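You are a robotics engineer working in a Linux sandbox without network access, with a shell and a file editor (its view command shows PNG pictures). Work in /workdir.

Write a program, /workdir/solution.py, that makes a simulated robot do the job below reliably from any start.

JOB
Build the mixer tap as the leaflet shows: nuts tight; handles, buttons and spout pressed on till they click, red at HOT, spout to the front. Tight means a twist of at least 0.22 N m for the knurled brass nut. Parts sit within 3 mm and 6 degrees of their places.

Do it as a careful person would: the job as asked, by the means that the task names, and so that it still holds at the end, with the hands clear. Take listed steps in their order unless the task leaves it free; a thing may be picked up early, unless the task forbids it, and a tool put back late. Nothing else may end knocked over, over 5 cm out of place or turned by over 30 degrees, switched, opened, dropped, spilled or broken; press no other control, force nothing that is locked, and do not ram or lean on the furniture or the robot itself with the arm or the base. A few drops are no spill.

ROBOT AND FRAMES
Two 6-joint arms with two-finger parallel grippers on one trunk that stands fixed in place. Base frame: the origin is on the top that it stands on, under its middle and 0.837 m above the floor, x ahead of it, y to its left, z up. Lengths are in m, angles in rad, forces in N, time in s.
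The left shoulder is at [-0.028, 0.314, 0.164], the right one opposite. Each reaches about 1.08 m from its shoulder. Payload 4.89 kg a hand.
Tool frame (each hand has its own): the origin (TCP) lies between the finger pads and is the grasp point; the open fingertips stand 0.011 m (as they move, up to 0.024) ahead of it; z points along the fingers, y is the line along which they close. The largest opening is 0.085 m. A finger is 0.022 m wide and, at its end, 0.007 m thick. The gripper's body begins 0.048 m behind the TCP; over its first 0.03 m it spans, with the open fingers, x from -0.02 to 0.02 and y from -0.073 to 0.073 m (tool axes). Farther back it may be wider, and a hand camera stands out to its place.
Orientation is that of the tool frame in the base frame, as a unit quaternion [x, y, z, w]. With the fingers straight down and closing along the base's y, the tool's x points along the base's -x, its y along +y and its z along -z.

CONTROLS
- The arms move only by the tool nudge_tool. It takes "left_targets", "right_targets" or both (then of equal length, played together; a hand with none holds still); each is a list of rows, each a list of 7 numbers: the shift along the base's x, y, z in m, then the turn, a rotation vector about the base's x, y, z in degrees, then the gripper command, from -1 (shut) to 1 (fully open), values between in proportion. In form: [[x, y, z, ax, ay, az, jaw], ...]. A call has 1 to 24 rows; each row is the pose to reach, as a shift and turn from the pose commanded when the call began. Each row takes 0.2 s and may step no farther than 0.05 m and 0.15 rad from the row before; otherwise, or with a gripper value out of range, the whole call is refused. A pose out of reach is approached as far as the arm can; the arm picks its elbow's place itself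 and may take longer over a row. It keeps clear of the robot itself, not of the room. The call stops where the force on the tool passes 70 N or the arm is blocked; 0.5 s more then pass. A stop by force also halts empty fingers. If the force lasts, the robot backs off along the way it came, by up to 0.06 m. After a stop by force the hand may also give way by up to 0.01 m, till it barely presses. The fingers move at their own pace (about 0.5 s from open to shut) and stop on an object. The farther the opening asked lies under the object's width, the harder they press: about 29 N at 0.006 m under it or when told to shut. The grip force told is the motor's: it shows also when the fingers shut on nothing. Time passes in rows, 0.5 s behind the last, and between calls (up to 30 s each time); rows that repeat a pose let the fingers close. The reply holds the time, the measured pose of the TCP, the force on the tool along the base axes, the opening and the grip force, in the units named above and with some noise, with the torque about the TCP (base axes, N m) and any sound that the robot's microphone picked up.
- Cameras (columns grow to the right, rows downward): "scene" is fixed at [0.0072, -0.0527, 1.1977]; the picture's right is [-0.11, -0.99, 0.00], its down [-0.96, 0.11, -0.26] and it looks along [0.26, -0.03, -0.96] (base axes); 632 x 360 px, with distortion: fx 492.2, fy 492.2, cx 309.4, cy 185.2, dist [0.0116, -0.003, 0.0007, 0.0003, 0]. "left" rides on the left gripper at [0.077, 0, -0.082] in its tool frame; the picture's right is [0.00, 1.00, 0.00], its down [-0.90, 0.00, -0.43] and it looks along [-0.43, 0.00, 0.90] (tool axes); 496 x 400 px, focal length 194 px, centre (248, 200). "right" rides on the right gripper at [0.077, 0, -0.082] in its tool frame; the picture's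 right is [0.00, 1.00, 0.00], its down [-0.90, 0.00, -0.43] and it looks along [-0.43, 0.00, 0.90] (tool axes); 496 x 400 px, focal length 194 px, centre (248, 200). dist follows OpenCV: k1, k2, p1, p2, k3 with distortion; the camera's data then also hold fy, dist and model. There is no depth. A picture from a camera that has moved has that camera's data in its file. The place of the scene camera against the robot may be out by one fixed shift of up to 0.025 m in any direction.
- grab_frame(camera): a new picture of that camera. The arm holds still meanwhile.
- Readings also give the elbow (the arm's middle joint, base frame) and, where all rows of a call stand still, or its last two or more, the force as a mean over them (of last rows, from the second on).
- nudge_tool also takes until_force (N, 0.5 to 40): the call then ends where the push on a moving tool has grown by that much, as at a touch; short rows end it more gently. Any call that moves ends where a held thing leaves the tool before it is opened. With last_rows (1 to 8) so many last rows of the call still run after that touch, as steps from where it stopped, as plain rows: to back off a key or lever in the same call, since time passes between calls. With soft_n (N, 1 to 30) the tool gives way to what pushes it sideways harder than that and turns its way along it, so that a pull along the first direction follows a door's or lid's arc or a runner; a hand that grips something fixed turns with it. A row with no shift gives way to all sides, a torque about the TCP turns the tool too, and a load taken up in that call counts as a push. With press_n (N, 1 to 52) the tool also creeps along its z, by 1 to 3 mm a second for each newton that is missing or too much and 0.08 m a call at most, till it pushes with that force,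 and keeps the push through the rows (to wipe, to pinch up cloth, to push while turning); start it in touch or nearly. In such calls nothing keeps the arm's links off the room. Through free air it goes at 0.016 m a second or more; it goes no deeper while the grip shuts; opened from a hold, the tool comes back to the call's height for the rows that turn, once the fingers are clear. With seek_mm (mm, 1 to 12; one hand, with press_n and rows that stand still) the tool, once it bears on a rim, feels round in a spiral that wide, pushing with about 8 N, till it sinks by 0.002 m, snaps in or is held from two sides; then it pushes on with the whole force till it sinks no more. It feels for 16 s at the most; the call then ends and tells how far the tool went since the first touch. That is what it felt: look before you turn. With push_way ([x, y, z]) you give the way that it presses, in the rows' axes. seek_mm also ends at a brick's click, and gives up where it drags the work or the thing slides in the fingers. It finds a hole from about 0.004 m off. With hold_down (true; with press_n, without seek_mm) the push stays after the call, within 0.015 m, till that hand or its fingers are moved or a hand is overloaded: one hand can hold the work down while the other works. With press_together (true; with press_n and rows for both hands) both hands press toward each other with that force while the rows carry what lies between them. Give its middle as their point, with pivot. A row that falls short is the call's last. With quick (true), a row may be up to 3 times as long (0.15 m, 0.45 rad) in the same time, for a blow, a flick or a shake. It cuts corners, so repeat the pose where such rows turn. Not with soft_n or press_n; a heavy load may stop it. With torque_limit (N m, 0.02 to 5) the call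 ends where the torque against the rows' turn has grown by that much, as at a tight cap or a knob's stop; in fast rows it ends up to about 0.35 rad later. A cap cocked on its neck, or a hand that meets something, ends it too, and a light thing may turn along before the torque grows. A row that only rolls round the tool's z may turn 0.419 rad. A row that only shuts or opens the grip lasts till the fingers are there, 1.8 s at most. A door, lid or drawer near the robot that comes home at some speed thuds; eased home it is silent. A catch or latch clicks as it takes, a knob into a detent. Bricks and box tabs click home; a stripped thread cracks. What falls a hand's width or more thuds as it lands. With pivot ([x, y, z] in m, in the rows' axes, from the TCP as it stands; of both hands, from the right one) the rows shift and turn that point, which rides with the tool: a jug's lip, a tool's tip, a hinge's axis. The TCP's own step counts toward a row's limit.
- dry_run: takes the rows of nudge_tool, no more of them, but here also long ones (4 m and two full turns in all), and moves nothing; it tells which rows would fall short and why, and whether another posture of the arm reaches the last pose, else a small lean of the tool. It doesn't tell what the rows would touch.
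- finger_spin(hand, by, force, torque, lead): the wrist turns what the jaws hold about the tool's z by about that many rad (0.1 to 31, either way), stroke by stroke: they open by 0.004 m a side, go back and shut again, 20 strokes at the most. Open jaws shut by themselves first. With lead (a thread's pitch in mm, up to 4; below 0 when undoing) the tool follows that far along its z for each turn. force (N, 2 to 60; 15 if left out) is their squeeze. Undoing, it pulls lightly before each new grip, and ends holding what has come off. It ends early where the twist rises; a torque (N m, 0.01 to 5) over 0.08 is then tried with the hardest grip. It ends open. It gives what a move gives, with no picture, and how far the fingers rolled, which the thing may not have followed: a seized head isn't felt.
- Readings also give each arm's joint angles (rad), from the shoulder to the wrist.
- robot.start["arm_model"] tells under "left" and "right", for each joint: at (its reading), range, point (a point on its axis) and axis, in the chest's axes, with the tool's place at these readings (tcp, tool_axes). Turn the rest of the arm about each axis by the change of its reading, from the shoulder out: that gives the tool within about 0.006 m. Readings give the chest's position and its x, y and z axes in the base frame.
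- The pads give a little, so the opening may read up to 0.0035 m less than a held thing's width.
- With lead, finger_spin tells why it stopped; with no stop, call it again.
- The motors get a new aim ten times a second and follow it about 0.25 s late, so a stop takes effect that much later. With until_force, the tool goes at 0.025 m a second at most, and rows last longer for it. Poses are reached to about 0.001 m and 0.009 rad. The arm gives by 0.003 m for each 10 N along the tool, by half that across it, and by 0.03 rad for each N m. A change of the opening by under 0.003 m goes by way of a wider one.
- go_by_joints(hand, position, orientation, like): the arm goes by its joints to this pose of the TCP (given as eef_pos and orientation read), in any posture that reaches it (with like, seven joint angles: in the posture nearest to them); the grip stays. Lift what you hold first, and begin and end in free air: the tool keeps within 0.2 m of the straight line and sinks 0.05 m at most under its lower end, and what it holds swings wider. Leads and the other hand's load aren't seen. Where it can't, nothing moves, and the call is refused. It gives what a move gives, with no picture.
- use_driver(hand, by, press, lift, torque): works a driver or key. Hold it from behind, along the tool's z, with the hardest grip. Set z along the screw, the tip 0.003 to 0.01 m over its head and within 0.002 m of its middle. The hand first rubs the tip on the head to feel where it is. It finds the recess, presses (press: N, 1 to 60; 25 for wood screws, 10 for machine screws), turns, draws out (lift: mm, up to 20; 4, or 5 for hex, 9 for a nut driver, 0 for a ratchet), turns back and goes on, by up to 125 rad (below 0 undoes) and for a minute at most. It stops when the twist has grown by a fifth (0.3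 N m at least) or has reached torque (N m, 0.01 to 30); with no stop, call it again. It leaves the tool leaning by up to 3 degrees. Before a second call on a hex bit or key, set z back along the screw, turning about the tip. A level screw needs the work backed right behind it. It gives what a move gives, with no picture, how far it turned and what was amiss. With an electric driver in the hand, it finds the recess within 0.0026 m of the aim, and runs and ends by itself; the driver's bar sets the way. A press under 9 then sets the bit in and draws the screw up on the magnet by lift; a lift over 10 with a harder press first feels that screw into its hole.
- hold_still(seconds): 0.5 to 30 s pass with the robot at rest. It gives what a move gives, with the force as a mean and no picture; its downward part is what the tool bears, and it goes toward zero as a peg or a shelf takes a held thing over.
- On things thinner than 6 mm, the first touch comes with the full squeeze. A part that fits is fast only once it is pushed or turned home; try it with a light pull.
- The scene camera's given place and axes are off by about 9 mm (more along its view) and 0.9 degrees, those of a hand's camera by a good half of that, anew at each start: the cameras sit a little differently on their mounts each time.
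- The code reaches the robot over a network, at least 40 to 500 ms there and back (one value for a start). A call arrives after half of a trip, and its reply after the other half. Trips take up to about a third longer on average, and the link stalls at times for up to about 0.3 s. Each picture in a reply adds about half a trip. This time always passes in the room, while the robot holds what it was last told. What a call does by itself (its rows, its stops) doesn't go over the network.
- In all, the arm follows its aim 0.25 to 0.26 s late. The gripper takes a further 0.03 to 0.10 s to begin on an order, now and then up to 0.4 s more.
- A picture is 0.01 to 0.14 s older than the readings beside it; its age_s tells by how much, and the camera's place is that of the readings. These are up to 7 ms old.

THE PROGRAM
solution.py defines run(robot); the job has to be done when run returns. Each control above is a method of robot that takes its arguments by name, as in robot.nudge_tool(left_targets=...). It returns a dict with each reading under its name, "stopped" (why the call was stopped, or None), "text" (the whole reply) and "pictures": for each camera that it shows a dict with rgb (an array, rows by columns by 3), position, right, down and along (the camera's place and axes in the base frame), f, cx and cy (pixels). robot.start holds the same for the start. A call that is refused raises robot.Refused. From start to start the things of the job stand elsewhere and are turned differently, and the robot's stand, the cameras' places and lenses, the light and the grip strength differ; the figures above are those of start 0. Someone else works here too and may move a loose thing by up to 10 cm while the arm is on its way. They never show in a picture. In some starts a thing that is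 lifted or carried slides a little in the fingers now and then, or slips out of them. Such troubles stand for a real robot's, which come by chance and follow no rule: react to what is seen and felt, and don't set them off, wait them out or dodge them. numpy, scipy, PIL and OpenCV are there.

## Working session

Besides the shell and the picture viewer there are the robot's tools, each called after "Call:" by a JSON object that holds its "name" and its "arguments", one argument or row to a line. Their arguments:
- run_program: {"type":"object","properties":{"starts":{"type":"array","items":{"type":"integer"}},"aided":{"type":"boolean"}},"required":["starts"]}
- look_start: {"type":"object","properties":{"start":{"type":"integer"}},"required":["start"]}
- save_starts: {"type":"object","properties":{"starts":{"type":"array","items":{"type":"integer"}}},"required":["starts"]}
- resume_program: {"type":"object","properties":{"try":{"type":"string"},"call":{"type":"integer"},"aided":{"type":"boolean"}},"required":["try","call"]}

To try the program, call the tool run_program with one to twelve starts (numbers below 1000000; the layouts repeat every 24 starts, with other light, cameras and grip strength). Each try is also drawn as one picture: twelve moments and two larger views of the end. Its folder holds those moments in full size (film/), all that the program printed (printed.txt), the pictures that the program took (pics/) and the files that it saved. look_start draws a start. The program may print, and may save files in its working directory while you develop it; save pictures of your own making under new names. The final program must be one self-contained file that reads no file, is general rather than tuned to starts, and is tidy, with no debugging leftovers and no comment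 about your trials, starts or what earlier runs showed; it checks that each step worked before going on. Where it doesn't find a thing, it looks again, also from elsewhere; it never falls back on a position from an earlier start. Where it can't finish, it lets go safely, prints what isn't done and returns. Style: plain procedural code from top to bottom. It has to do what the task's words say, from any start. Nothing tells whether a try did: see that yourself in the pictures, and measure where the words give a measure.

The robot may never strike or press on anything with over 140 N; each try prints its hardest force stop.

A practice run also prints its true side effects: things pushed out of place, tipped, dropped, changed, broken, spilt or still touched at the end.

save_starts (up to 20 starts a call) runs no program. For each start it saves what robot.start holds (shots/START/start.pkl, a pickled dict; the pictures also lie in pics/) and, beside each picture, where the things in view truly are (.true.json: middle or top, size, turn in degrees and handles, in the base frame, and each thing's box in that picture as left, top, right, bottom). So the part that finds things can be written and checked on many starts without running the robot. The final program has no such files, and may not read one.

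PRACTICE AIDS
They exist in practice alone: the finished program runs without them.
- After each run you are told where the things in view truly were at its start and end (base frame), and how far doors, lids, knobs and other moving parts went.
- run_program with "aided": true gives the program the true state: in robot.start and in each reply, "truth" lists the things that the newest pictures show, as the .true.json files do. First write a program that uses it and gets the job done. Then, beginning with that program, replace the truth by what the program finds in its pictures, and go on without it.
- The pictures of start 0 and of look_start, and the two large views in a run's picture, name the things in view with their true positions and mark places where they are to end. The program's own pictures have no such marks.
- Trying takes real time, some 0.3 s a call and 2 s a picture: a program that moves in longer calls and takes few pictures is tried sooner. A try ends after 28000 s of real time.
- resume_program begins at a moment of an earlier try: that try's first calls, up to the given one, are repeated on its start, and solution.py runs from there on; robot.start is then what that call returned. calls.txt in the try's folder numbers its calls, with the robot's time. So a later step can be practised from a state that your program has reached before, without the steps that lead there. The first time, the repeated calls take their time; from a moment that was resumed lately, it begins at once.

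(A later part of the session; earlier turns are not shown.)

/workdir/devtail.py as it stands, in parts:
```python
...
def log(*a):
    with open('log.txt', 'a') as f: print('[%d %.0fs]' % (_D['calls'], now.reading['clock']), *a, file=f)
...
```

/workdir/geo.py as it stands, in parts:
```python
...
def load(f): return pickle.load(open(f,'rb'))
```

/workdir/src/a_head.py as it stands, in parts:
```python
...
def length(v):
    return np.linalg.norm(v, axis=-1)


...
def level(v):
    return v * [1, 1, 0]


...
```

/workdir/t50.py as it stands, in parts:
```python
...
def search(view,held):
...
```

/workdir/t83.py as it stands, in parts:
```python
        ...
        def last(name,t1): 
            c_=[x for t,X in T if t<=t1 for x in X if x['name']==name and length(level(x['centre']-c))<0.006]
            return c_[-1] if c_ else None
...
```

```bash
cd /workdir; cat src/a_head.py src/c_kit.py src/j_grip.py
```

```text
"""Builds the two-handle mixer tap in the order of its leaflet."""
import itertools
import re
from types import SimpleNamespace

import cv2
import numpy as np
from scipy.ndimage import maximum_filter
from scipy.optimize import least_squares
from scipy.spatial.distance import cdist
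from scipy.spatial.transform import Rotation

MM = 0.001
DEG = np.pi / 180
EX, EY, UP = np.eye(3)
HANDS = ("left", "right")
now = SimpleNamespace()  # what the program knows of the robot and of the things round it


class Trouble(Exception):
    """A step did not work; it may be tried again."""


def length(v):
    return np.linalg.norm(v, axis=-1)


def unit(v):
    return v / (length(v)[..., None] + 1e-12)


def dot(a, b):
    return (a * b).sum(-1)


def wrap(angle, period=2 * np.pi):
    return (angle + period / 2) % period - period / 2


def turn(vector):
    return Rotation.from_rotvec(vector).as_matrix()


def turn_between(start, end):
    return Rotation.from_matrix(end @ start.T).as_rotvec()


def heading(angle):
    return np.stack([np.cos(angle), np.sin(angle), 0.0 * angle], -1)


def bearing(v):
    return np.arctan2(v[..., 1], v[..., 0])


def level(v):
    return v * [1, 1, 0]


def frame_about(axis):
    """Axes with this z and a level y."""
    hinge = np.cross(UP, axis)
    hinge = unit(hinge) if length(hinge) > 1e-6 else EY
    return np.column_stack([np.cross(hinge, axis), hinge, axis])


def tilt_of(axes):
    return np.arccos(np.clip(axes[2, 2], -1, 1))


def pointing(yaw, lean=0.0):
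    """Tool axes: fingers down, leaning toward the yaw; the camera is on the far side from it."""
    ahead, lean = heading(np.asarray(yaw, float)), np.asarray(lean, float)[..., None]
    x, z = -ahead * np.cos(lean) - UP * np.sin(lean), ahead * np.sin(lean) - UP * np.cos(lean)
    return np.stack([x, np.cross(z, x), z], -1)


def ring(radius, height, count=48):
    return radius * heading(np.arange(count) * 2 * np.pi / count) + height * UP


def spread(corners, step):
    """Points on the line through the corners, at most a step apart."""
    corners = np.asarray(corners, float)
    legs = [np.linspace(a, b, int(np.ceil(length(b - a) / step)), endpoint=False) for a, b in zip(corners, corners[1:])]
    return np.vstack(legs + [corners[-1:]])



# ---------------------------------------------------------------- the kit

def shape(pieces=(), loops=(), rods=(), slab=None, studs=(), bore=((-1, 0),)):
    """A shape from measures in mm, its foot at the origin.

    pieces: convex round bodies as (radius, height) from below; loops: further edges that show; rods: (end, end, radius);
    slab: half length, half width and height of a flat base; studs: (x, y, radius, top) of what stands on it;
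    bore: its hollow as (radius, height) from below.
    """
    balls = [with_radius(ring(r, z, int(r + 3)), 0.0) for piece in pieces for r, z in spread(piece, 8)]
    balls += [with_radius(spread([a, b], r), r) for a, b, r in rods]
    balls += [with_radius(ring(r, z, int(r + 3)) + [x, y, 0], 0.0) for x, y, r, top in studs for z in np.arange(top, 12, -8)]
    if slab:
        rim = np.array([(1, 1, 1), (-1, 1, 1), (-1, -1, 1), (1, -1, 1), (1, 1, 1)]) * slab
        loops, balls = [spread(rim, 10)[:-1], *loops], balls + [with_radius(spread(rim, 6), 0.0)]
    balls = np.vstack(balls) * MM
    low, high = (balls[:, :3] - balls[:, 3:]).min(0), (balls[:, :3] + balls[:, 3:]).max(0)
    return SimpleNamespace(pieces=[np.array(piece) * MM for piece in pieces], loops=[loop * MM for loop in loops],
                           rods=[(np.array(a) * MM, np.array(b) * MM, r * MM) for a, b, r in rods], slab=slab and np.array(slab) * MM,
                           bore=np.array(bore) * MM, balls=balls, middle=(low + high) / 2, height=high[2],
                           size=(length(balls[:, :3] - (low + high) / 2) + balls[:, 3]).max())


FOOT = [[(9, 0), (9, 8)], [(12.5, 8), (12.5, 10.5)]]
SWAN_NECK = [(0, 0, 30)] + [(52 - 52 * np.cos(a), 0, 63 + 52 * np.sin(a)) for a in np.linspace(0, np.pi, 9)] + [(104, 0, 56)]
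CROSS = [EX, EY, -EX, -EY]
BUTTON = shape([[(8.8, 0), (8.8, 8.5), (7.8, 10)]], [ring(4.3, 0)])
PEDESTALS = np.array([(-97.5, 119 - 60 * k, 19) for k in range(5)])
SHAPES = {
    "seal": shape([[(8.6, 0), (9, 0.6), (9, 5.4), (8.6, 6)]], [ring(3.8, 6), ring(3.8, 0)]),
    "riser": shape(FOOT + [[(7.5, 10.5), (7.5, 102)]], [ring(7.5, 102)]),
    "cartridge": shape(FOOT + [[(8.9, 10.5), (8.9, 26), (8.3, 26.6)], [(3.9, 26.6), (3.9, 52), (3.2, 52.6)]]),
    "nut": shape([[(18, 0), (18, 14.3), (17.3, 15)]], [ring(17.7, 14.7), ring(10, 15), ring(10, 12), ring(13.7, 0), ring(17.7, 0)],
                 bore=[(13.7, 11.9), (9.8, 12)]),
    "cover": shape([[(22, 0), (22, 17), (21, 23), (18, 28), (13, 32.5), (8, 34)]], [ring(4.7, 34), ring(21.5, 0)],
                   bore=[(20.5, 17), (16.5, 28), (4.7, 33)]),
    "handle": shape([[(9, 0), (9, 22), (8, 23)], [(3.5, 23), (3.5, 29)]], [ring(8.9, 0), ring(4.6, 0)],
                    rods=[(way * a + 17 * UP, way * 22.5 + 17 * UP, r) for way in CROSS for a, r in ((10, 3.7), (22.45, 5.8))]),
    "red button": BUTTON,
    "blue button": BUTTON,
    "spring": shape([[(12, 0), (12, 60)]], [ring(9, 60), ring(9, 0)]),
    "collar": shape([[(14, 0), (14, 10)]], [ring(14, 10), ring(14, 0), ring(8.5, 10), ring(8.5, 0)], bore=[(8.5, 0)]),
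    "spout": shape([[(12, 0), (12, 24)]], [ring(10, z) + 104 * EX for z in (35, 54)],
                   [(a, b, 8) for a, b in zip(SWAN_NECK, SWAN_NECK[1:])] + [((104, 0, 41), (104, 0, 50), 10)]),
    "socket": shape([[(25, 14), (25, 16.5), (22, 20)], [(22, 20), (22, 43.6)], [(13, 45.5), (13, 56)]],
                    [ring(22, 43.6), ring(13, 56), ring(10.3, 56)]),
    "plate": shape(slab=(120, 55, 12), loops=[ring(8.5, 12) + [x, -38, 0] for x in (-90, 90)],
                   rods=[((18 * k, 0, 28), (58 * k, 0, 28), 12) for k in (-1, 1)]),
    "tray": shape(slab=(128.5, 149, 10), studs=[(x, y, r, top + pin) for x, y, top in PEDESTALS for r, pin in ((6, 0), (3, 6))]
                  + [(97.5, y, 13, 16) for y in (123, 73, 24)] + [(32.5, y, 15, 13) for y in (114, 38)] + [(32.5, y, 3.5, 26) for y in (-36, -115)]
                  + [(-32.5, y, 10, 13) for y in (118, 56, -7, -64)] + [(-32.5, -123, 8, 28), (97.5, -28, 7, 30), (97.5, -132, 8, 44)]),
}
SOCKET_SPACING, RED_DOT, BLUE_DOT = 0.076, np.array([-0.09, -0.038, 0]), np.array([0.09, -0.038, 0])


def thing(kind, origin, axes=np.eye(3)):
    return SimpleNamespace(kind=kind, shape=SHAPES[kind], origin=np.asarray(origin, float), axes=axes)


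def shifted(part, shift, spin=np.eye(3), pivot=np.zeros(3)):
    return thing(part.kind, pivot + shift + spin @ (part.origin - pivot), spin @ part.axes)


def upended(part):
    return shifted(part, np.zeros(3), turn(part.axes[:, 0] * np.pi), middle_of(part))


def without(parts, part):
    return [each for each in parts if each is not part]


def middle_of(part):
    return part.origin + part.axes @ part.shape.middle


def balls_of(parts):
    return np.vstack([np.zeros((0, 4))] + [with_radius(p.origin + p.shape.balls[:, :3] @ p.axes.T, p.shape.balls[:, 3]) for p in parts])


def inside(form, points, skin):
    """Which points, in a shape's own frame, lie deeper than the skin in it."""
    radii, found = np.hypot(points[..., 0], points[..., 1]), np.zeros(points.shape[:-1], bool)
    for piece in form.pieces:
        found |= radii < np.interp(points[..., 2], piece[:, 1], piece[:, 0], left=0, right=0) - skin
    found &= radii > np.interp(points[..., 2], form.bore[:, 1], form.bore[:, 0]) + skin
    for a, b, radius in form.rods:
        along = np.clip((points - a) @ (b - a) / dot(b - a, b - a), 0, 1)
        found |= length(points - a - along[..., None] * (b - a)) < radius - skin
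    return found


# ---------------------------------------------------------------- choosing a grip

# For each kind (mm): its width in the fingers, how near to its foot they may come, and the top of the band that they can hold.
GRIPS = {kind: np.array(measures) * MM for kind, measures in {
    "seal": (18, 1.5, 3.5), "cartridge": (17.8, 12.5, 26), "riser": (15, 55, 100), "nut": (35.4, 3, 15), "cover": (44, 5, 19),
    "handle": (37, 9, 22), "hub": (18, 0, 9), "red button": (17.6, 2.5, 9), "blue button": (17.6, 2.5, 9), "spring": (24, 30, 60),
    "collar": (28, 2.5, 10), "spout": (16, 52, 85)}.items()}
ENOUGH_ROOM, LEAST_ROOM, RELEASE, MOST_LEAN = 0.005, 0.002, 0.009, 62 * DEG
# The tilts (degrees) at which a part may be let go, with their drawbacks: it stands, drops onto its foot, or lies ready to be stood up.
LAYINGS = {"cartridge": [(0, 0), (14, 0.001)], "riser": [(0, 0)], "spring": [(0, 0)], "spout": [], "handle": [(0, 0), (16, 0.001), (62, 0.01), (78, 0.011)]}
SQUAT_LAYINGS = [(0, 0), (15, 0.0005), (32, 0.0015), (78, 0.01), (93, 0.011)]


def hold_for(part):
    """What the fingers take hold of: the part, or the hub of a handle that lies upside down."""
    return "hub" if part.kind == "handle" and tilt_of(part.axes) > 100 * DEG else part.kind


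def grip_poses(hold, lean, ahead, rise, step=15):
    """Tool poses in a part's frame, from each side that it allows; the fingertips' middle is ahead of its axis by so much."""
    width, low, _ = GRIPS[hold]
    between_arms = range(45, 360, 90)
    sides = np.array({"handle": between_arms, "hub": between_arms, "spout": (0, 180, 90, 270)}.get(hold, range(0, 360, step))) * DEG
    tools = pointing(sides, lean)
    tips = heading(sides) * ahead * np.sign(lean) + UP * (low + rise + PAD_HALF_WIDTH * abs(np.sin(lean)))
    return tips - tools[..., 2] * tip_reach(width), tools


def grips_for(part, deep=False):
    """The ways to hold a part as (drawback, lean, ahead, rise), best first; if deep, also those that reach past its foot.

    The drawback counts against the room round the hand.
    """
    width, low, top = GRIPS[hold_for(part)]
    axis, tilt, grips = np.arange(low, top, 0.2 * MM)[:, None] * UP, tilt_of(part.axes), []
    leans = np.array([0, 7, 15, 25, 35, 45, 60, 75, 90, 105, 120, 135, 180]) * DEG
    for lean, ahead, rise in itertools.product([*leans, *-leans[1:-1]], np.array([0, 3.5, 7] + [-3.5] * deep) * MM,
                                               np.array([0, 3, 12] + [-3, -6, -9] * deep) * MM):
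        tcps, tools = grip_poses(hold_for(part), lean, ahead, rise)
        on_pad = (axis - tcps[0]) @ tools[0]
        held = ((abs(on_pad[:, 0]) < PAD_HALF_WIDTH) & (on_pad[:, 2] < tip_reach(width))).sum() * 0.2 * MM / min(top - low, 0.012)
        slant = abs(abs(lean) - tilt)
        if held > 0.5 and (lean or not ahead) and slant < MOST_LEAN and (part.kind != "cartridge" or abs(lean) < 91 * DEG):
            awkward = 0.003 * slant ** (2 if tilt > 1 else 1) + 0.006 * abs(lean) * (hold_for(part) == "handle") + 0.0003 * (lean < 0)
            grips.append((awkward + 0.003 * (1 - min(held, 1)) + 0.05 * (abs(ahead) + abs(rise)), lean, ahead, rise))
    return sorted(grips)


def room_for(hand, joints, width, parts):
    """For each posture, the room round the hand and the arm; -1 where it meets the robot."""
    return np.where(robot_gap(hand, joints, width, PARKED[other(hand)]) > 0, np.min(scene_gaps(hand, joints, width, parts), 0), -1)


def obstacles(parts, handled):
    """These things; those being handled are known best, so the hand may come nearer to them."""
    shrunk = [thing(part.kind, part.origin, part.axes) for part in handled]
    for part in shrunk:
        part.shape = SimpleNamespace(**{**vars(part.shape), "balls": part.shape.balls - [0, 0, 0, 0.003]})
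    return [part for part in parts if not any(part is each for each in handled)] + shrunk


def approaches(hand, part, poses, width, parts, height=0.08):
    """These grips on a part, each with the arm's posture and the least room on the way straight down from this much higher."""
    axes = frame_about(part.axes[:, 2]) if is_round(part) else part.axes
    tcps, tools, rises = part.origin + poses[0] @ axes.T, axes @ poses[1], np.array([0, 0.01, 0.025, *np.linspace(0.045, height, 3)])
    joints = joints_for(hand, tcps[:, None] + rises[:, None] * UP, np.repeat(tools[:, None], len(rises), 1))
    fair = (abs(np.diff(joints, axis=1)) < 0.6).all((1, 2)) & (tools[:, 2, 2] < np.where(tcps[:, 2] > 0.17, 0.05, -0.45))
    rooms = np.where(fair & (abs(tools[:, 2, 1]) < (0.18 if is_round(part) else 0.55)), 2 * ENOUGH_ROOM, -1.0)
    for k in range(len(rises)):
        clear = rooms > LEAST_ROOM
        if clear.any():
            rooms[clear] = np.minimum(rooms[clear], room_for(hand, joints[clear, k], width, parts))
    return SimpleNamespace(tcps=tcps, tools=tools, rolls=np.nan_to_num(joints[:, 0, 5]), joints=np.nan_to_num(joints[:, 0]),
                           rooms=np.where(rooms > LEAST_ROOM, rooms, -1))


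def stack_under(place):
    return [part for part in now.tap[1:] if length(level(part.origin - place)) < 0.02]


def top_over(place):
    """The height of what stands at a place."""
    return max([place[2]] + [part.origin[2] + part.shape.height for part in stack_under(place)])


def holds(part, deep=False):
    """Each way to hold a part with each hand and opening, as (drawback, hand, opening, grip)."""
    width = GRIPS[hold_for(part)][0]
    return [(drawback + 0.0005 * (hand != now.busy) + 0.0015 * (spare < 0.01), hand, width + spare, tuple(grip))
            for drawback, *grip in grips_for(part, deep) for hand in (now.busy, other(now.busy)) for spare in (0.014, 0.008)]


def ways_to_take(part, hand, opening, grip):
    """The approaches to a part in this grip; the room counts for less where one like it has failed."""
    ways = approaches(hand, part, grip_poses(hold_for(part), *grip), opening, obstacles(things(), [part]))
    for tcp, tool in now.failed:
        alike = (length(ways.tcps - tcp) < 0.012) & (dot(ways.tools, tool).sum(1) > 2.8)
        ways.rooms[alike] = np.minimum(ways.rooms[alike], ENOUGH_ROOM) - 0.004
    return ways


def out_from_neck(tools):
    """In the spout's frame, the level shift that takes a finger out from under its neck; none where the neck runs between the fingers."""
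    return -0.028 * unit(level(tools[..., 2])) * (abs(tools[..., 0, 1:2]) > 0.5)


def ways_to_seat(hand, poses, seat, parts):
    drop, parts = max(0.08, top_over(seat.origin) + 0.03 - seat.origin[2]), obstacles(parts, stack_under(seat.origin))
    ways = [approaches(hand, shifted(seat, 0.002 * UP), (poses[0] + shift, poses[1]), GRIPS[seat.kind][0] + RELEASE, parts, drop)
            for shift in [0] + [out_from_neck(poses[1])] * (seat.kind == "spout")]
    ways[0].rooms = np.minimum(ways[0].rooms, ways[-1].rooms)
    return ways[0]


def plan_fitting(part, seat):
    """The hand, opening and tool poses with the most room for taking a part up and putting it on its seat; None if there are none."""
    best, least = None, -0.1
    for drawback, hand, opening, grip in holds(part):
        drawback += 0.02 * max(abs(grip[0]) - MOST_LEAN, 0)
        if ENOUGH_ROOM - drawback <= least or abs(grip[0]) > (91 * DEG if part.kind == "spout" else MOST_LEAN):
            continue
        takes = ways_to_take(part, hand, opening, grip)
        if takes.rooms.max() - drawback <= least:
            continue
        puts = ways_to_seat(hand, grip_poses(part.kind, *grip), seat, without(things(), part))
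        rooms = np.minimum(takes.rooms[:, None], puts.rooms)
        if part.kind == "spout":
            rooms = np.where(np.eye(4), rooms - [0, 0.0005, 0.003, 0.003], -1)
        rolls = abs(takes.rolls[:, None] - puts.rolls) + abs(takes.rolls[:, None] - joints_of(hand)[5])
        merits = 5 * np.minimum(rooms, ENOUGH_ROOM) + takes.rooms[:, None] + puts.rooms - 0.0005 * rolls
        i, j = np.unravel_index(merits.argmax(), merits.shape)
        if min(rooms[i, j], ENOUGH_ROOM) - drawback > least:
            least = min(rooms[i, j], ENOUGH_ROOM) - drawback
            best = SimpleNamespace(part=part, hand=hand, opening=opening, grip=grip, merit=least, tcp=takes.tcps[i], tool=takes.tools[i],
                                   last_tool=puts.tools[j], to_seat=True)
    return best


def free_spots(part):
    """Clear, flat places between the tray and the tap or on the tray, the roomier and nearer first."""
    corners = now.tray.origin + (now.tray.shape.slab * [[1, 1, 0], [-1, 1, 0], [-1, -1, 0], [1, -1, 0]]) @ now.tray.axes.T
    hull = cv2.convexHull(np.float32([*corners, now.tap[0].origin])[:, :2].copy())
    spots = np.array([cell for cell in CELLS[::4, ::4].reshape(-1, 3) if cv2.pointPolygonTest(hull, tuple(cell[:2]), True) > 0.02])
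    balls = balls_of(without(things(), part))
    gaps = cdist(spots[:, :2], balls[:, :2]) - balls[:, 3]
    merits = np.minimum(gaps.min(1), 0.045) + 0.3 * np.minimum(gaps[:, balls[:, 2] > 0.02].min(1), 0.1) - 0.03 * length(spots - part.origin)
    merits[(gaps.min(1) < 0.024) | on_slab(now.tap[0], spots) | (room_gap(spots + 0.1 * UP) < 0.08)] = -1
    chosen = []
    for k in np.argsort(-merits):
        if merits[k] > -1 and len(chosen) < 4 and all(length(level(spots[k] - spot)) > 0.05 for spot in chosen):
            chosen.append(spots[k] + ground_height(spots[k]) * UP)
    return chosen


def opening_to_lay(load, width):
    """How wide the fingers open to let go of a load that may topple; a handle's arms must fall past them."""
    return max(width + 0.014, 0.056 * (load.kind == "handle"))


def ways_to_lay(hand, load, width, lean, spot, parts):
    """The approaches, one for each heading, that put a load's middle on a spot with the tool at this lean; and how far it then drops."""
    tools, balls = pointing(np.arange(24) * 15 * DEG, lean), balls_of([load])
    bottom, tips = (balls[:, :3] @ tools[0, 2] - balls[:, 3]).min(), (hand_corners(width) @ tools[0, 2]).min()
    height = -min(bottom, tips - 0.002)
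    ways = approaches(hand, thing(load.kind, spot), (height * UP - level(tools @ middle_of(load)), tools), opening_to_lay(load, width), parts)
    cramped = ball_gap(carried(ways.tcps, tools, balls[:, :3]), balls[:, 3], balls_near(parts, spot[None], 0.12)) < 0.008
    ways.rooms[cramped], ways.drop = -1, height + bottom
    return ways


def room_to_stand_up(lying, spot, parts):
    """For parts that lie on a spot with their tops toward these headings, whether a hand can come at them from that side."""
    tools = pointing(lying, -50 * DEG)
    poses = 0.012 * UP - tools[..., 2] * 0.024, tools
    return np.any([approaches(hand, thing("seal", spot), poses, 0.05, parts).rooms > 0 for hand in HANDS], 0)


def plan_relay(part):
    """A move that stands an awkward part on a free spot, or else lays it there so that it can be stood up next; None if there is none."""
    tilt, spots, parts, width = tilt_of(part.axes), free_spots(part), without(things(), part), GRIPS[hold_for(part)][0]
    layings = [(end * DEG, cost) for end, cost in LAYINGS.get(part.kind, SQUAT_LAYINGS) if end == 0 or end * DEG < tilt - 0.25 * (end > 45)]
    layings += [(tilt, 0.02)] * bool(tilt > 0.7)
    options = [(drawback + cost + 0.003 * (abs(grip[0]) - end) ** 2, np.copysign(1, grip[0]) * (abs(grip[0]) - end), end, hand, opening, grip)
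               for drawback, hand, opening, grip in holds(part, bool(part.shape.height < 0.04)) for end, cost in layings]
    best, least, known = None, -0.1, {}
    for drawback, lean, end, hand, opening, grip in sorted(options):
        if ENOUGH_ROOM - drawback <= least or abs(lean) > MOST_LEAN:
            continue
        if (hand, opening, grip) not in known:
            known[hand, opening, grip] = ways_to_take(part, hand, opening, grip)
        takes = known[hand, opening, grip]
        i = (takes.rooms - 0.0002 * abs(takes.rolls - joints_of(hand)[5])).argmax()
        load = shifted(part, -takes.tools[i].T @ takes.tcps[i], takes.tools[i].T)
        for spot in spots:
            if min(takes.rooms[i], ENOUGH_ROOM) - drawback > least:
                puts = ways_to_lay(hand, load, width, lean, spot, parts)
                if 0.7 < end < 2 and puts.rooms.max() > 0:
                    puts.rooms[~room_to_stand_up(bearing(puts.tools @ load.axes[:, 2]), spot, parts)] = -1
                j = (puts.rooms - 0.0005 * abs(puts.rolls - takes.rolls[i])).argmax()
                merit = min(takes.rooms[i], puts.rooms[j], ENOUGH_ROOM) - drawback - 0.2 * puts.drop
                if merit > least:
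                    least, best = merit + 0.0005, SimpleNamespace(part=part, hand=hand, opening=opening, grip=grip, to_seat=False,
                                                                  tcp=takes.tcps[i], tool=takes.tools[i], last_tcp=puts.tcps[j], last_tool=puts.tools[j])
    return best


def plan_dragging(part):
    """For a part that the fingers can't get round: a hand's pose with the shut fingertips on it, and a shift that frees it."""
    balls, parts, shifts = balls_of([part]), without(things(), part), ring(0.04, 0, 16)
    tops = balls[:, :3] + balls[:, 3:] * UP
    tops = tops[tops[:, 2] > tops[:, 2].max() - 0.005]
    top = tops.mean(0) if is_round(part) else tops[length(level(tops - middle_of(part))).argmin()]
    around = balls_of(parts)
    around = around[around[:, 2] > balls[:, 2].min() + 0.002]
    gaps = np.array([ball_gap(balls[:, :3] + share * shifts[:, None], balls[:, 3], around) for share in (0.15, 0.5, 1)]).T
    merits = np.minimum(gaps, [0.003, 0.005, 0.04]) @ [5, 3, 1] - 0.2 * length(top + shifts - (now.tray.origin + now.tap[0].origin) / 2)
    for shift, lean, hand in itertools.product(shifts[np.argsort(-merits)[:8]], np.array([0, 15, -15]) * DEG, (now.busy, other(now.busy))):
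        tools = pointing(np.arange(24) * 15 * DEG, lean)
        poses = PAD_HALF_WIDTH * abs(np.sin(lean)) * UP - tools[..., 2] * tip_reach(0), tools
        ways = [approaches(hand, thing("seal", top + share * shift), poses, 0, parts) for share in (0, 0.5, 1)]
        rooms = np.min([way.rooms for way in ways], 0)
        best = (rooms - 0.0005 * abs(ways[0].rolls - joints_of(hand)[5])).argmax()
        if rooms[best] > 0:
            return SimpleNamespace(part=part, hand=hand, tcp=ways[0].tcps[best], tool=tools[best], shift=shift)
    return None


def plan_turning(nut):
    """The hand and the tool poses round a nut's foot, clockwise, of the longest stroke that there is room for."""
    best, most, parts = None, 0, obstacles(things(), stack_under(nut.origin)[:1] + [nut])
    for lean, hand in itertools.product(np.array([0, 27, 35, -27, -35]) * DEG, (now.busy, other(now.busy))):
        ease = 1 - 0.3 * abs(lean) - 0.1 * (hand != now.busy)
        if 11 * ease > most:
            tcps, tools = grip_poses("nut", lean, 0.004, 0, step=10)
            ways = approaches(hand, nut, (tcps[::-1], tools[::-1]), GRIPS["nut"][0] + RELEASE, parts, top_over(nut.origin) - 0.03)
            roomy = ways.rooms > 0.0035
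            onward = roomy & np.roll(roomy, -1) & (abs(np.roll(ways.joints, -1, 0) - ways.joints) < 0.45).all(1)
            counts = np.array([np.append(np.roll(onward, -first), False).argmin() for first in range(36)])
            first, count = counts.argmax(), counts.max()
            if count >= 4 and min(count, 11) * ease > most:
                stroke = (first + max(count - 12, 0) // 2 + np.arange(min(count, 12) + 1)) % 36
                most, best = min(count, 11) * ease, (hand, ways.tcps[stroke] - nut.origin, ways.tools[stroke])
    if not best:
        raise Trouble("there is no room to turn the nut")
    return best
```

```bash
cd /workdir; cat devtail.py; cat raw.sh sm.sh t85.py
```

```text
# ---- development only
import pickle, time as _time
np.set_printoptions(precision=4, suppress=True, linewidth=200)
_D = dict(n=0, score=0, calls=0, t0=_time.time())
def log(*a):
    with open('log.txt', 'a') as f: print('[%d %.0fs]' % (_D['calls'], now.reading['clock']), *a, file=f)
_call = call; _LIMIT = 2400; _INJECT = False
_T = Trouble
class Trouble(Exception):
    def __init__(s, *a): Exception.__init__(s, *a); log('TROUBLE', *a)
def call(name, **kw):
    if now.reading['clock'] > _LIMIT: raise SystemError('time is up')
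    r = _call(name, **kw); _D['calls'] += 1; _D['last'] = r
    h = kw.get('hand') or kw.get('camera') or ('left' if 'left_targets' in kw else 'right')
    if name == 'grab_frame' or kw.get('seconds') == 0.5: return r
    opt = {k: v for k, v in kw.items() if not k.endswith('_targets')}
    extra = {k: str(v)[:260] for k, v in r.items() if not k.startswith(('left_', 'right_', 'chest', 'head ', 'left joints', 'right joints')) and k not in ('text', 'clock', 'truth', 'pictures') and v is not None}
    extra = {k: v for k, v in extra.items() if not k.startswith('stopped in')}
    if 'stopped' in extra: extra['stopped'] = extra['stopped'].replace("the force on the tool changed by as much as was asked; the commanded pose now lies on the row's line, as far along as the tool got", 'touch')
    if 'reach' in r['text'] or name == 'dry_run': extra['text'] = ' | '.join(l for l in r['text'].split('\n') if 'reach' in l)[:300]
    R = now.reading
    log('   .', name[:5], h, len(kw.get(h + '_targets', [])), opt or '', np.round(np.array(R[h + '_eef_pos']) * 1000, 1), 'F', R[h + '_wrist_force'], 'w', R[h + '_grip_width'], ('foot %s' % _mm(held_part(h).origin - min((level(p.origin) for p in now.tap[1:4]), key=lambda o: length(o - held_part(h).origin))) if now.load and ('until_force' in kw or 'press_n' in kw) else ''), 'T %.2f' % R[h + '_torque'][2] if _D.get('tight') else '', extra or '')
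    return r
_take_view = take_view
def take_view(hand):
    v = _take_view(hand); r = _D['last']; _D['n'] += 1
    d = dict(r['pictures'][hand]); d['truth'] = r.get('truth'); d['read'] = {k: x for k, x in now.reading.items() if k not in ('pictures', 'truth')}
    d['mount'] = now.mount.get(hand); d['robot'] = v.robot; d['held'] = [(p.kind, p.origin, p.axes) for p in v.held]
    d['tint'] = dict(now.tint); d['leaflet'] = now.leaflet; d['ntap'] = len(now.tap); d['mounts'] = dict(now.mount)
    d['things'] = [(p.kind, p.origin, p.axes) for p in things()]
    v.name = f"s{_D['n']:03d}_{hand}"; v.truth = d['truth']
    pickle.dump(d, open(v.name + '.pkl', 'wb')); log('   view', v.name)
    return v
_KIND={'orange seal':'seal','valve cartridge':'cartridge','bell cover':'cover','riser pipe':'riser','coil spring':'spring','black collar':'collar','knurled brass nut':'nut','cross handle':'handle','swan neck':'spout','mixer body':'plate'}
def _mm(v): return np.round(np.array(v) / MM, 1)
def _truth(p, views=None):
    T = [t for t in (sum((v.truth or [] for v in views), []) if views else _D.get('truth')) or [] if _KIND.get(t['name'], t['name']) == p.kind]
    if not T: return ''
    t = min(T, key=lambda t: length(middle_of(p) - t['centre']))
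    return 'TRUTH-est %s tilt %s yaw %s' % (_mm(t['centre'] - middle_of(p)), t['tilt'], t['yaw'])
def _wrap(name, before=None, after=None):
    f = globals()[name]
    def g(*a, **k):
        m = before(*a, **k) if before else None
        r = f(*a, **k)
        if after: after(r, m, *a, **k)
        return r
    globals()[name] = g
_wrap('check_seated', after=lambda r, m, k, s: log('PLACED', k, _truth(fitted(k, s))))
_wrap('shows_seated', after=lambda r, m, v, k, s: log('shows_seated', r, k, len(v), 'score %.2f' % _D['score'], 'dz %.1f' % ((_D['fit'][0].origin[2] - fitted(k, s).origin[2]) / MM), 'col %.2f' % _D.get('col', 0)))
_wrap('press_home', before=lambda h, o: log('press_home'))
_wrap('topple_seal', before=lambda h, t, w: log('TOPPLE', w))
_wrap('shifted_load', after=lambda r, m, v: r and log('SHIFTED', _mm(r.origin - now.load.origin), np.round(turn_between(now.load.axes, r.axes) / DEG, 1)))
_wrap('twist_on', after=lambda r, m, h, a: log('   twist %.2f' % r))
_wrap('set_down', before=lambda h, t, o: log('SET DOWN', now.load.kind, _mm(t)))
_wrap('take_view', after=lambda r, m, h: _D.update(truth=r.truth))
_wrap('fit_part', before=lambda k, s: log('=====', k, s))
_wrap('tighten', before=lambda s: (_D.update(tight=1), log('===== tighten', s)), after=lambda r, m, s: _D.update(tight=0))
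_wrap('views_round', before=lambda p: log('LOOK ROUND', _mm(p)))
_wrap('survey', before=lambda *a: log('SURVEY'), after=lambda r, m, *a: log('surveyed'))
def _brief(p): return (p.kind, *np.round(middle_of(p) / MM).astype(int).tolist(), int(tilt_of(p.axes) / DEG))
_wrap('find_parts', after=lambda r, m, v, k, c, w: len(now.loose) + len(now.tap) > 21 - c and log('found', len(v), [('%.2f' % s, *_brief(p), _truth(p, v)) for s, p in r[:3]]))
_wrap('take_stock', after=lambda r, m, v, b, p=None: log('stock', [_brief(p) for p in now.loose + now.tap[:1]], 'missing', [k for k in RESTS if missing(k)]) or p is not None and now.loose and log('nearest', *[(_brief(q), _truth(q, v)) for q in [min(now.loose, key=lambda q: length(level(middle_of(q) - p)))]]))
_wrap('take', before=lambda p: log('plan', p.part.kind, p.hand, 'lean %.0f' % (p.grip[0] / DEG), _mm(p.grip[1:]), 'open %.0f' % (p.opening / MM), 'tilt %.0f' % (tilt_of(p.part.axes) / DEG), _mm(p.part.origin), 'world %.0f' % (np.arcsin(-p.tool[2, 0]) / DEG), '%.0f' % (np.arcsin(-p.last_tool[2, 0]) / DEG), 'seat' if p.to_seat else ('RELAY', _mm(p.last_tcp))), after=lambda r, m, p: log('load', _mm(now.load.origin), now.load.axes[:, 2], 'w %.1f' % (width_of(p.hand) / MM)))
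_wrap('perched', after=lambda r, m, v, k, s: log('PERCHED', r and (_brief(r), _truth(r, v))))
_wrap('put_aside', before=lambda h: log('PUT ASIDE'))
_wrap('refit_tray', before=lambda v: now.tray, after=lambda r, m, v: (not r or m is not now.tray) and log('TRAY', r, _mm(now.tray.origin - m.origin)))
_wrap('fit', after=lambda r, m, *a, **k: _D.update(score=r[1], fit=r[0]))
_wrap('colour_match', after=lambda r, m, v, p: _D.update(col=r) or len(v) == 1 and log('  colour %.2f score %.2f' % (r, _D['score']), p.kind))
_wrap('look_closer', after=lambda r, m, h, p: log('closer', _mm(r.origin - p.part.origin), _truth(r)))
_wrap('refit_load', before=lambda v: now.load, after=lambda r, m, v: log('refit_load', r, _mm(now.load.origin - m.origin), 'turn', np.round(turn_between(m.axes, now.load.axes) / DEG, 1), _truth(held_part(v.hand))))
_wrap('refit_tap', before=lambda v: now.tap[0], after=lambda r, m, v: log('refit_tap %.2f' % _D['score'], _mm(now.tap[0].origin - m.origin), '%.2f' % (turn_between(m.axes, now.tap[0].axes)[2] / DEG)))
_wrap('guide_at', after=lambda r, m, v, s: log('guide %.2f' % _D['score'], r.kind, 'top-socket', _mm(level(r.origin + r.axes[:, 2] * r.shape.height - now.tap[s].origin)), _truth(r), 'sealshows %s' % seal_shows([v], now.tap[s]) if r.kind == 'socket' and not fitted('nut', s) else ''))
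_wrap('lower_onto', after=lambda r, m, h, t, g, s: log('seated foot', _mm(held_part(h).origin - level(now.tap[s].origin)), 'clicked', now.clicked))
_wrap('plan_turning', after=lambda r, m, n: log('turning', r[0], 'lean %.0f' % (np.arcsin(-r[2][0][2, 0]) / DEG), len(r[1]) * 10 - 10))
_look_again = look_again
def _guard(name):
    f = globals()[name]
    def g(*a):
        import traceback
        try: return f(*a)
        except (ArithmeticError, LookupError, ValueError, cv2.error): log('Error CAUGHT', traceback.format_exc()); raise
    globals()[name] = g
for _n in ('do_step', 'free_hand', 'look_for_lost', 'survey'): _guard(_n)
_wrap('drag', before=lambda p: log('DRAG', _brief(p.part), _mm(p.shift)))
_ODDS = {'seal': .05, 'cartridge': .2, 'riser': .3, 'nut': .08, 'cover': .15, 'handle': .22, 'red button': .25, 'blue button': .2, 'spring': .4, 'collar': .3, 'spout': .5}
_play = play
def play(hand, path, **o):
    if now.load and _D.get('inject') and not o and len(path) > 6 and now.plan.to_seat:
        _D['inject'] = False; k = int(_D['rng'].integers(1, min(len(path) - 2, 16)))
        rows = rows_for(hand, path[:k + 2])
        for row in rows[hand + '_targets'][k:]: row[6] = (width_of(hand) + 0.012) / 0.085 * 2 - 1
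        log('INJECT', now.load.kind, _mm(path[k][0] + path[k][1] @ now.load.origin)); call('nudge_tool', **rows); now.aim[hand] = path[k + 1]
        path = [path[k + 1]] * 2
    return _play(hand, path, **o)
def _arm(k, s):
    if 'rng' not in _D: _D['rng'] = np.random.default_rng(int(abs(now.mount['left']).sum() * 1e4))
    if _D.get('armed') != (k, s): _D['armed'] = (k, s); _D['inject'] = _INJECT and _D['rng'].random() < _ODDS[k]
_wrap('fit_part', before=_arm)
_run = run
def run(robot):
    import traceback
    try: _run(robot); log('END')
    except Exception: log(traceback.format_exc()); print('CRASH')
#!/bin/bash
awk -v a=$3 -v b=$4 '{t=$2; sub(/s\]/,"",t); t+=0} t>=a && t<=b {$1=""; print}' runs/$1_start$2/log.txt | grep -v 'stock\| view \|refit_tap' | sed -e "s/[{,] *'hardest press[^}]*}//; s/{'until_force': /{u/; s/{'stopped': 'stopped in row \([0-9]*\) ([a-z]* hand): touch'}/TOUCH\1/; s/ \. nudge//; s/  */ /g; s/, 'push_way': \[0, 0, -1\]//; s/'press_n': /p/; s/\[ /[/g; s/{'heard': '\([^']*\)'}/\1/; s/ right/ R/; s/ left/ L/; s/, / /g; s/^ //" | cut -c1-${5:-150}
#!/bin/bash
# ./sm.sh run [starts] : one line per start: steps with clock, troubles
r=$1; shift; S="$@"; [ -z "$S" ] && S=$(ls -d runs/${r}_start* | sed 's/.*start//')
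for s in $S; do echo -n "$s: "; awk '/=====/{k=$4 ($5~/button/?"B":""); if(k!=last){t=$2; sub(/s\]/,"",t); printf "%s@%s ", substr(k,1,5), t}; last=k} /TROUBLE/{t=$2; sub(/s\]/,"",t); $1="";$2="";$3=""; gsub(/the | of | is | was /," "); gsub(/ +/," "); printf "<%s%s> ", t, substr($0,1,26)} /SURVEY/{printf "SV "} /SET DOWN/{printf "sd "} /INJECT/{printf "INJ"} /DRAG/{printf "DRAG "} /PERCHED/{printf "perch? "} /Error/{printf "%s ", substr($0,1,60)} /END/{printf "END %s", $2}' runs/${r}_start$s/log.txt; echo; done
# timeline of sounds and true handle heights
from rest import *
for d in sys.argv[1:]:
    d='runs/'+d.replace(':','_start'); L=open(d+'/log.txt').read().split('\n'); out=[]; on=False; last={}
    for l in L:
        m=re.search(r'(\d+)s\] ===== ([a-z ]+) (\d)',l)
        if m:
            on|=m[2]=='handle'
            if on: out.append(f' |{m[2][:4]}{m[3]}@{m[1]}:')
        if not on: continue
        m=re.search(r"'heard': '(.*?)'",l)
        if m: out.append(''.join(w[0] for w in m[1].split(', ')) if ',' not in m[1] else '('+''.join(w[0] for w in m[1].split(', '))+')')
        if "'seconds': 12" in l: out.append('_')
        m=re.search(r'view (s\d+_\w+)',l)
        if m:
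            p=load(f'{d}/{m[1]}.pkl'); S=[t for t in p['things'] if t[0]=='socket']
            for x in p['truth'] or []:
                for k in (0,2):
                    if x['name']=='cross handle' and length(level(x['centre']-S[k][1]))<0.004 and x['centre'][2]<0.1:
                        z=round(x['centre'][2]*1000)
                        if last.get(k)!=z: out.append(f'[h{k+1}={z}]'); last[k]=z
    print(d[5:],''.join(out))
```

```bash
cd /workdir; cat rest.py | head -30; cat > t90.py <<'E'
# cartridge yaw/tilt over time
from rest import *
for d in sys.argv[1:]:
    d='runs/'+d.replace(':','_start'); L=open(d+'/log.txt').read().split('\n'); out=[]; last={}; stage=''
    for l in L:
        m=re.search(r'(\d+)s\] ===== ([a-z ]+) (\d)',l)
        if m: stage=f'{m[2][:3]}{m[3]}'
        m=re.search(r"'heard': '(.*?)'",l)
        if m and 'pop' in m[1] and (not out or out[-1]!=' POP'+stage): out.append(' POP'+stage)
        m=re.search(r'view (s\d+_\w+)',l)
        if m and stage:
            p=load(f'{d}/{m[1]}.pkl'); S=[t for t in p['things'] if t[0]=='socket']
            for x in p['truth'] or []:
                for k in (0,1,2):
                    if x['name'] in('valve cartridge','riser pipe') and len(S)==3 and length(level(x['centre']-S[k][1]))<0.004 and x['centre'][2]<0.103:
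                        z=(x['yaw'],x['tilt'],round(x['centre'][2]*1000))
                        if last.get(k)!=z: out.append(f' {stage}[c{k+1}:{z[0]},{z[1]},{z[2]}]'); last[k]=z
    print(d[5:],''.join(out))
E
python3 t90.py 039:600 039:618 039:619 039:623 039:602
```

```text
# restore(view file): the program's state as it was when that view was taken
from dev import *
def restore(f, nviews=1):
    d=os.path.dirname(f); fs=sorted(glob.glob(d+'/s[0-9]*.pkl')); k=fs.index(f)
    vs=[loadview(g) for g in fs[k-nviews+1:k+1]]; p=load(f)
    class R: start=vs[-1].read
    begin(R); T=vs[-1].things; now.tray=T[0]; now.side_wall=max(.55,now.tray.origin[1]+1)
    n=1+p['ntap'] if 'ntap' in p else 1+max(i for i,t in enumerate(T) if i>0 and (t.kind in('plate','socket') or t.origin[2]>0.04 and min(length(level(t.origin-s.origin)) for s in T[2:5])<0.004 and all(u.kind in('plate','socket') or u.origin[2]>0.04 for u in T[1:i])))
    now.tap,now.loose=T[1:n],T[n:]; now.busy=vs[-1].hand
    S=p if 'tint' in p else load(f"cache/state_{d.split('start')[1]}.pk")
    now.tint={h:np.array(t,np.float32) for h,t in S['tint'].items()}; now.leaflet=tuple(np.array(x) for x in S['leaflet'])
    now.mount[now.busy]=p['mount']; now.mount.update(p.get('mounts',{})); now.jaw={h:width_of(h) for h in HANDS}
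    return vs
def views_of(run,start): return sorted(glob.glob(f'runs/{run}_start{start}/s[0-9]*.pkl'))
def logof(run,start): return open(f'runs/{run}_start{start}/log.txt').read().split('\n')
def view_at(run,start,t):
    """file of the last view taken at or before clock t"""
    r=None
    for l in logof(run,start):
        m=re.match(r'\[\d+ (\d+)s\]    view (s\d+_\w+)',l)
        if m and int(m.group(1))<=t: r=m.group(2)
    return f'runs/{run}_start{start}/{r}.pkl'
KIND={'orange seal':'seal','valve cartridge':'cartridge','bell cover':'cover','riser pipe':'riser','coil spring':'spring','black collar':'collar','knurled brass nut':'nut','cross handle':'handle','swan neck':'spout','mixer body':'plate','blue parts board':'tray'}
def truths(vs,kind):
    T={}
    for v in vs:
        for t in v.truth or []:
            if KIND.get(t['name'],t['name'])==kind: T[tuple(np.round(t['centre'],2))]=([int(round(x*1000)) for x in t['centre']],t['tilt'],t['yaw'])
    return list(T.values())
def show(vs,centre,parts=(),half=50,size=260,text=''):
039_start600  car1[c1:-49.0,0,74] car3[c3:-52.0,0,74] ris2[c2:-30.0,0,99] tig3[c1:-48.0,0,74] POPspo2
039_start618  car1[c1:80.0,0,74] car3[c3:-100.0,0,74] ris2[c2:-30.0,0,99] POPhan1 POPhan3 POPred1
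039_start619  car1[c1:90.0,0,74] car3[c3:-167.0,0,74] ris2[c2:-45.0,0,99] POPhan1 POPhan3 POPblu3
039_start623  car1[c1:109.0,0,74] car3[c3:171.0,0,74] ris2[c2:-30.0,0,99] nut1[c3:172.0,0,74] tig3[c1:110.0,0,74] tig3[c2:-29.0,0,99] POPhan3
039_start602  car1[c1:-114.0,0,74] car3[c3:33.0,0,74] ris2[c2:-42.0,0,99] tig1[c1:-115.0,0,74] tig3[c1:-114.0,0,74] tig3[c2:-41.0,0,99] nut2[c2:-42.0,0,99]
```

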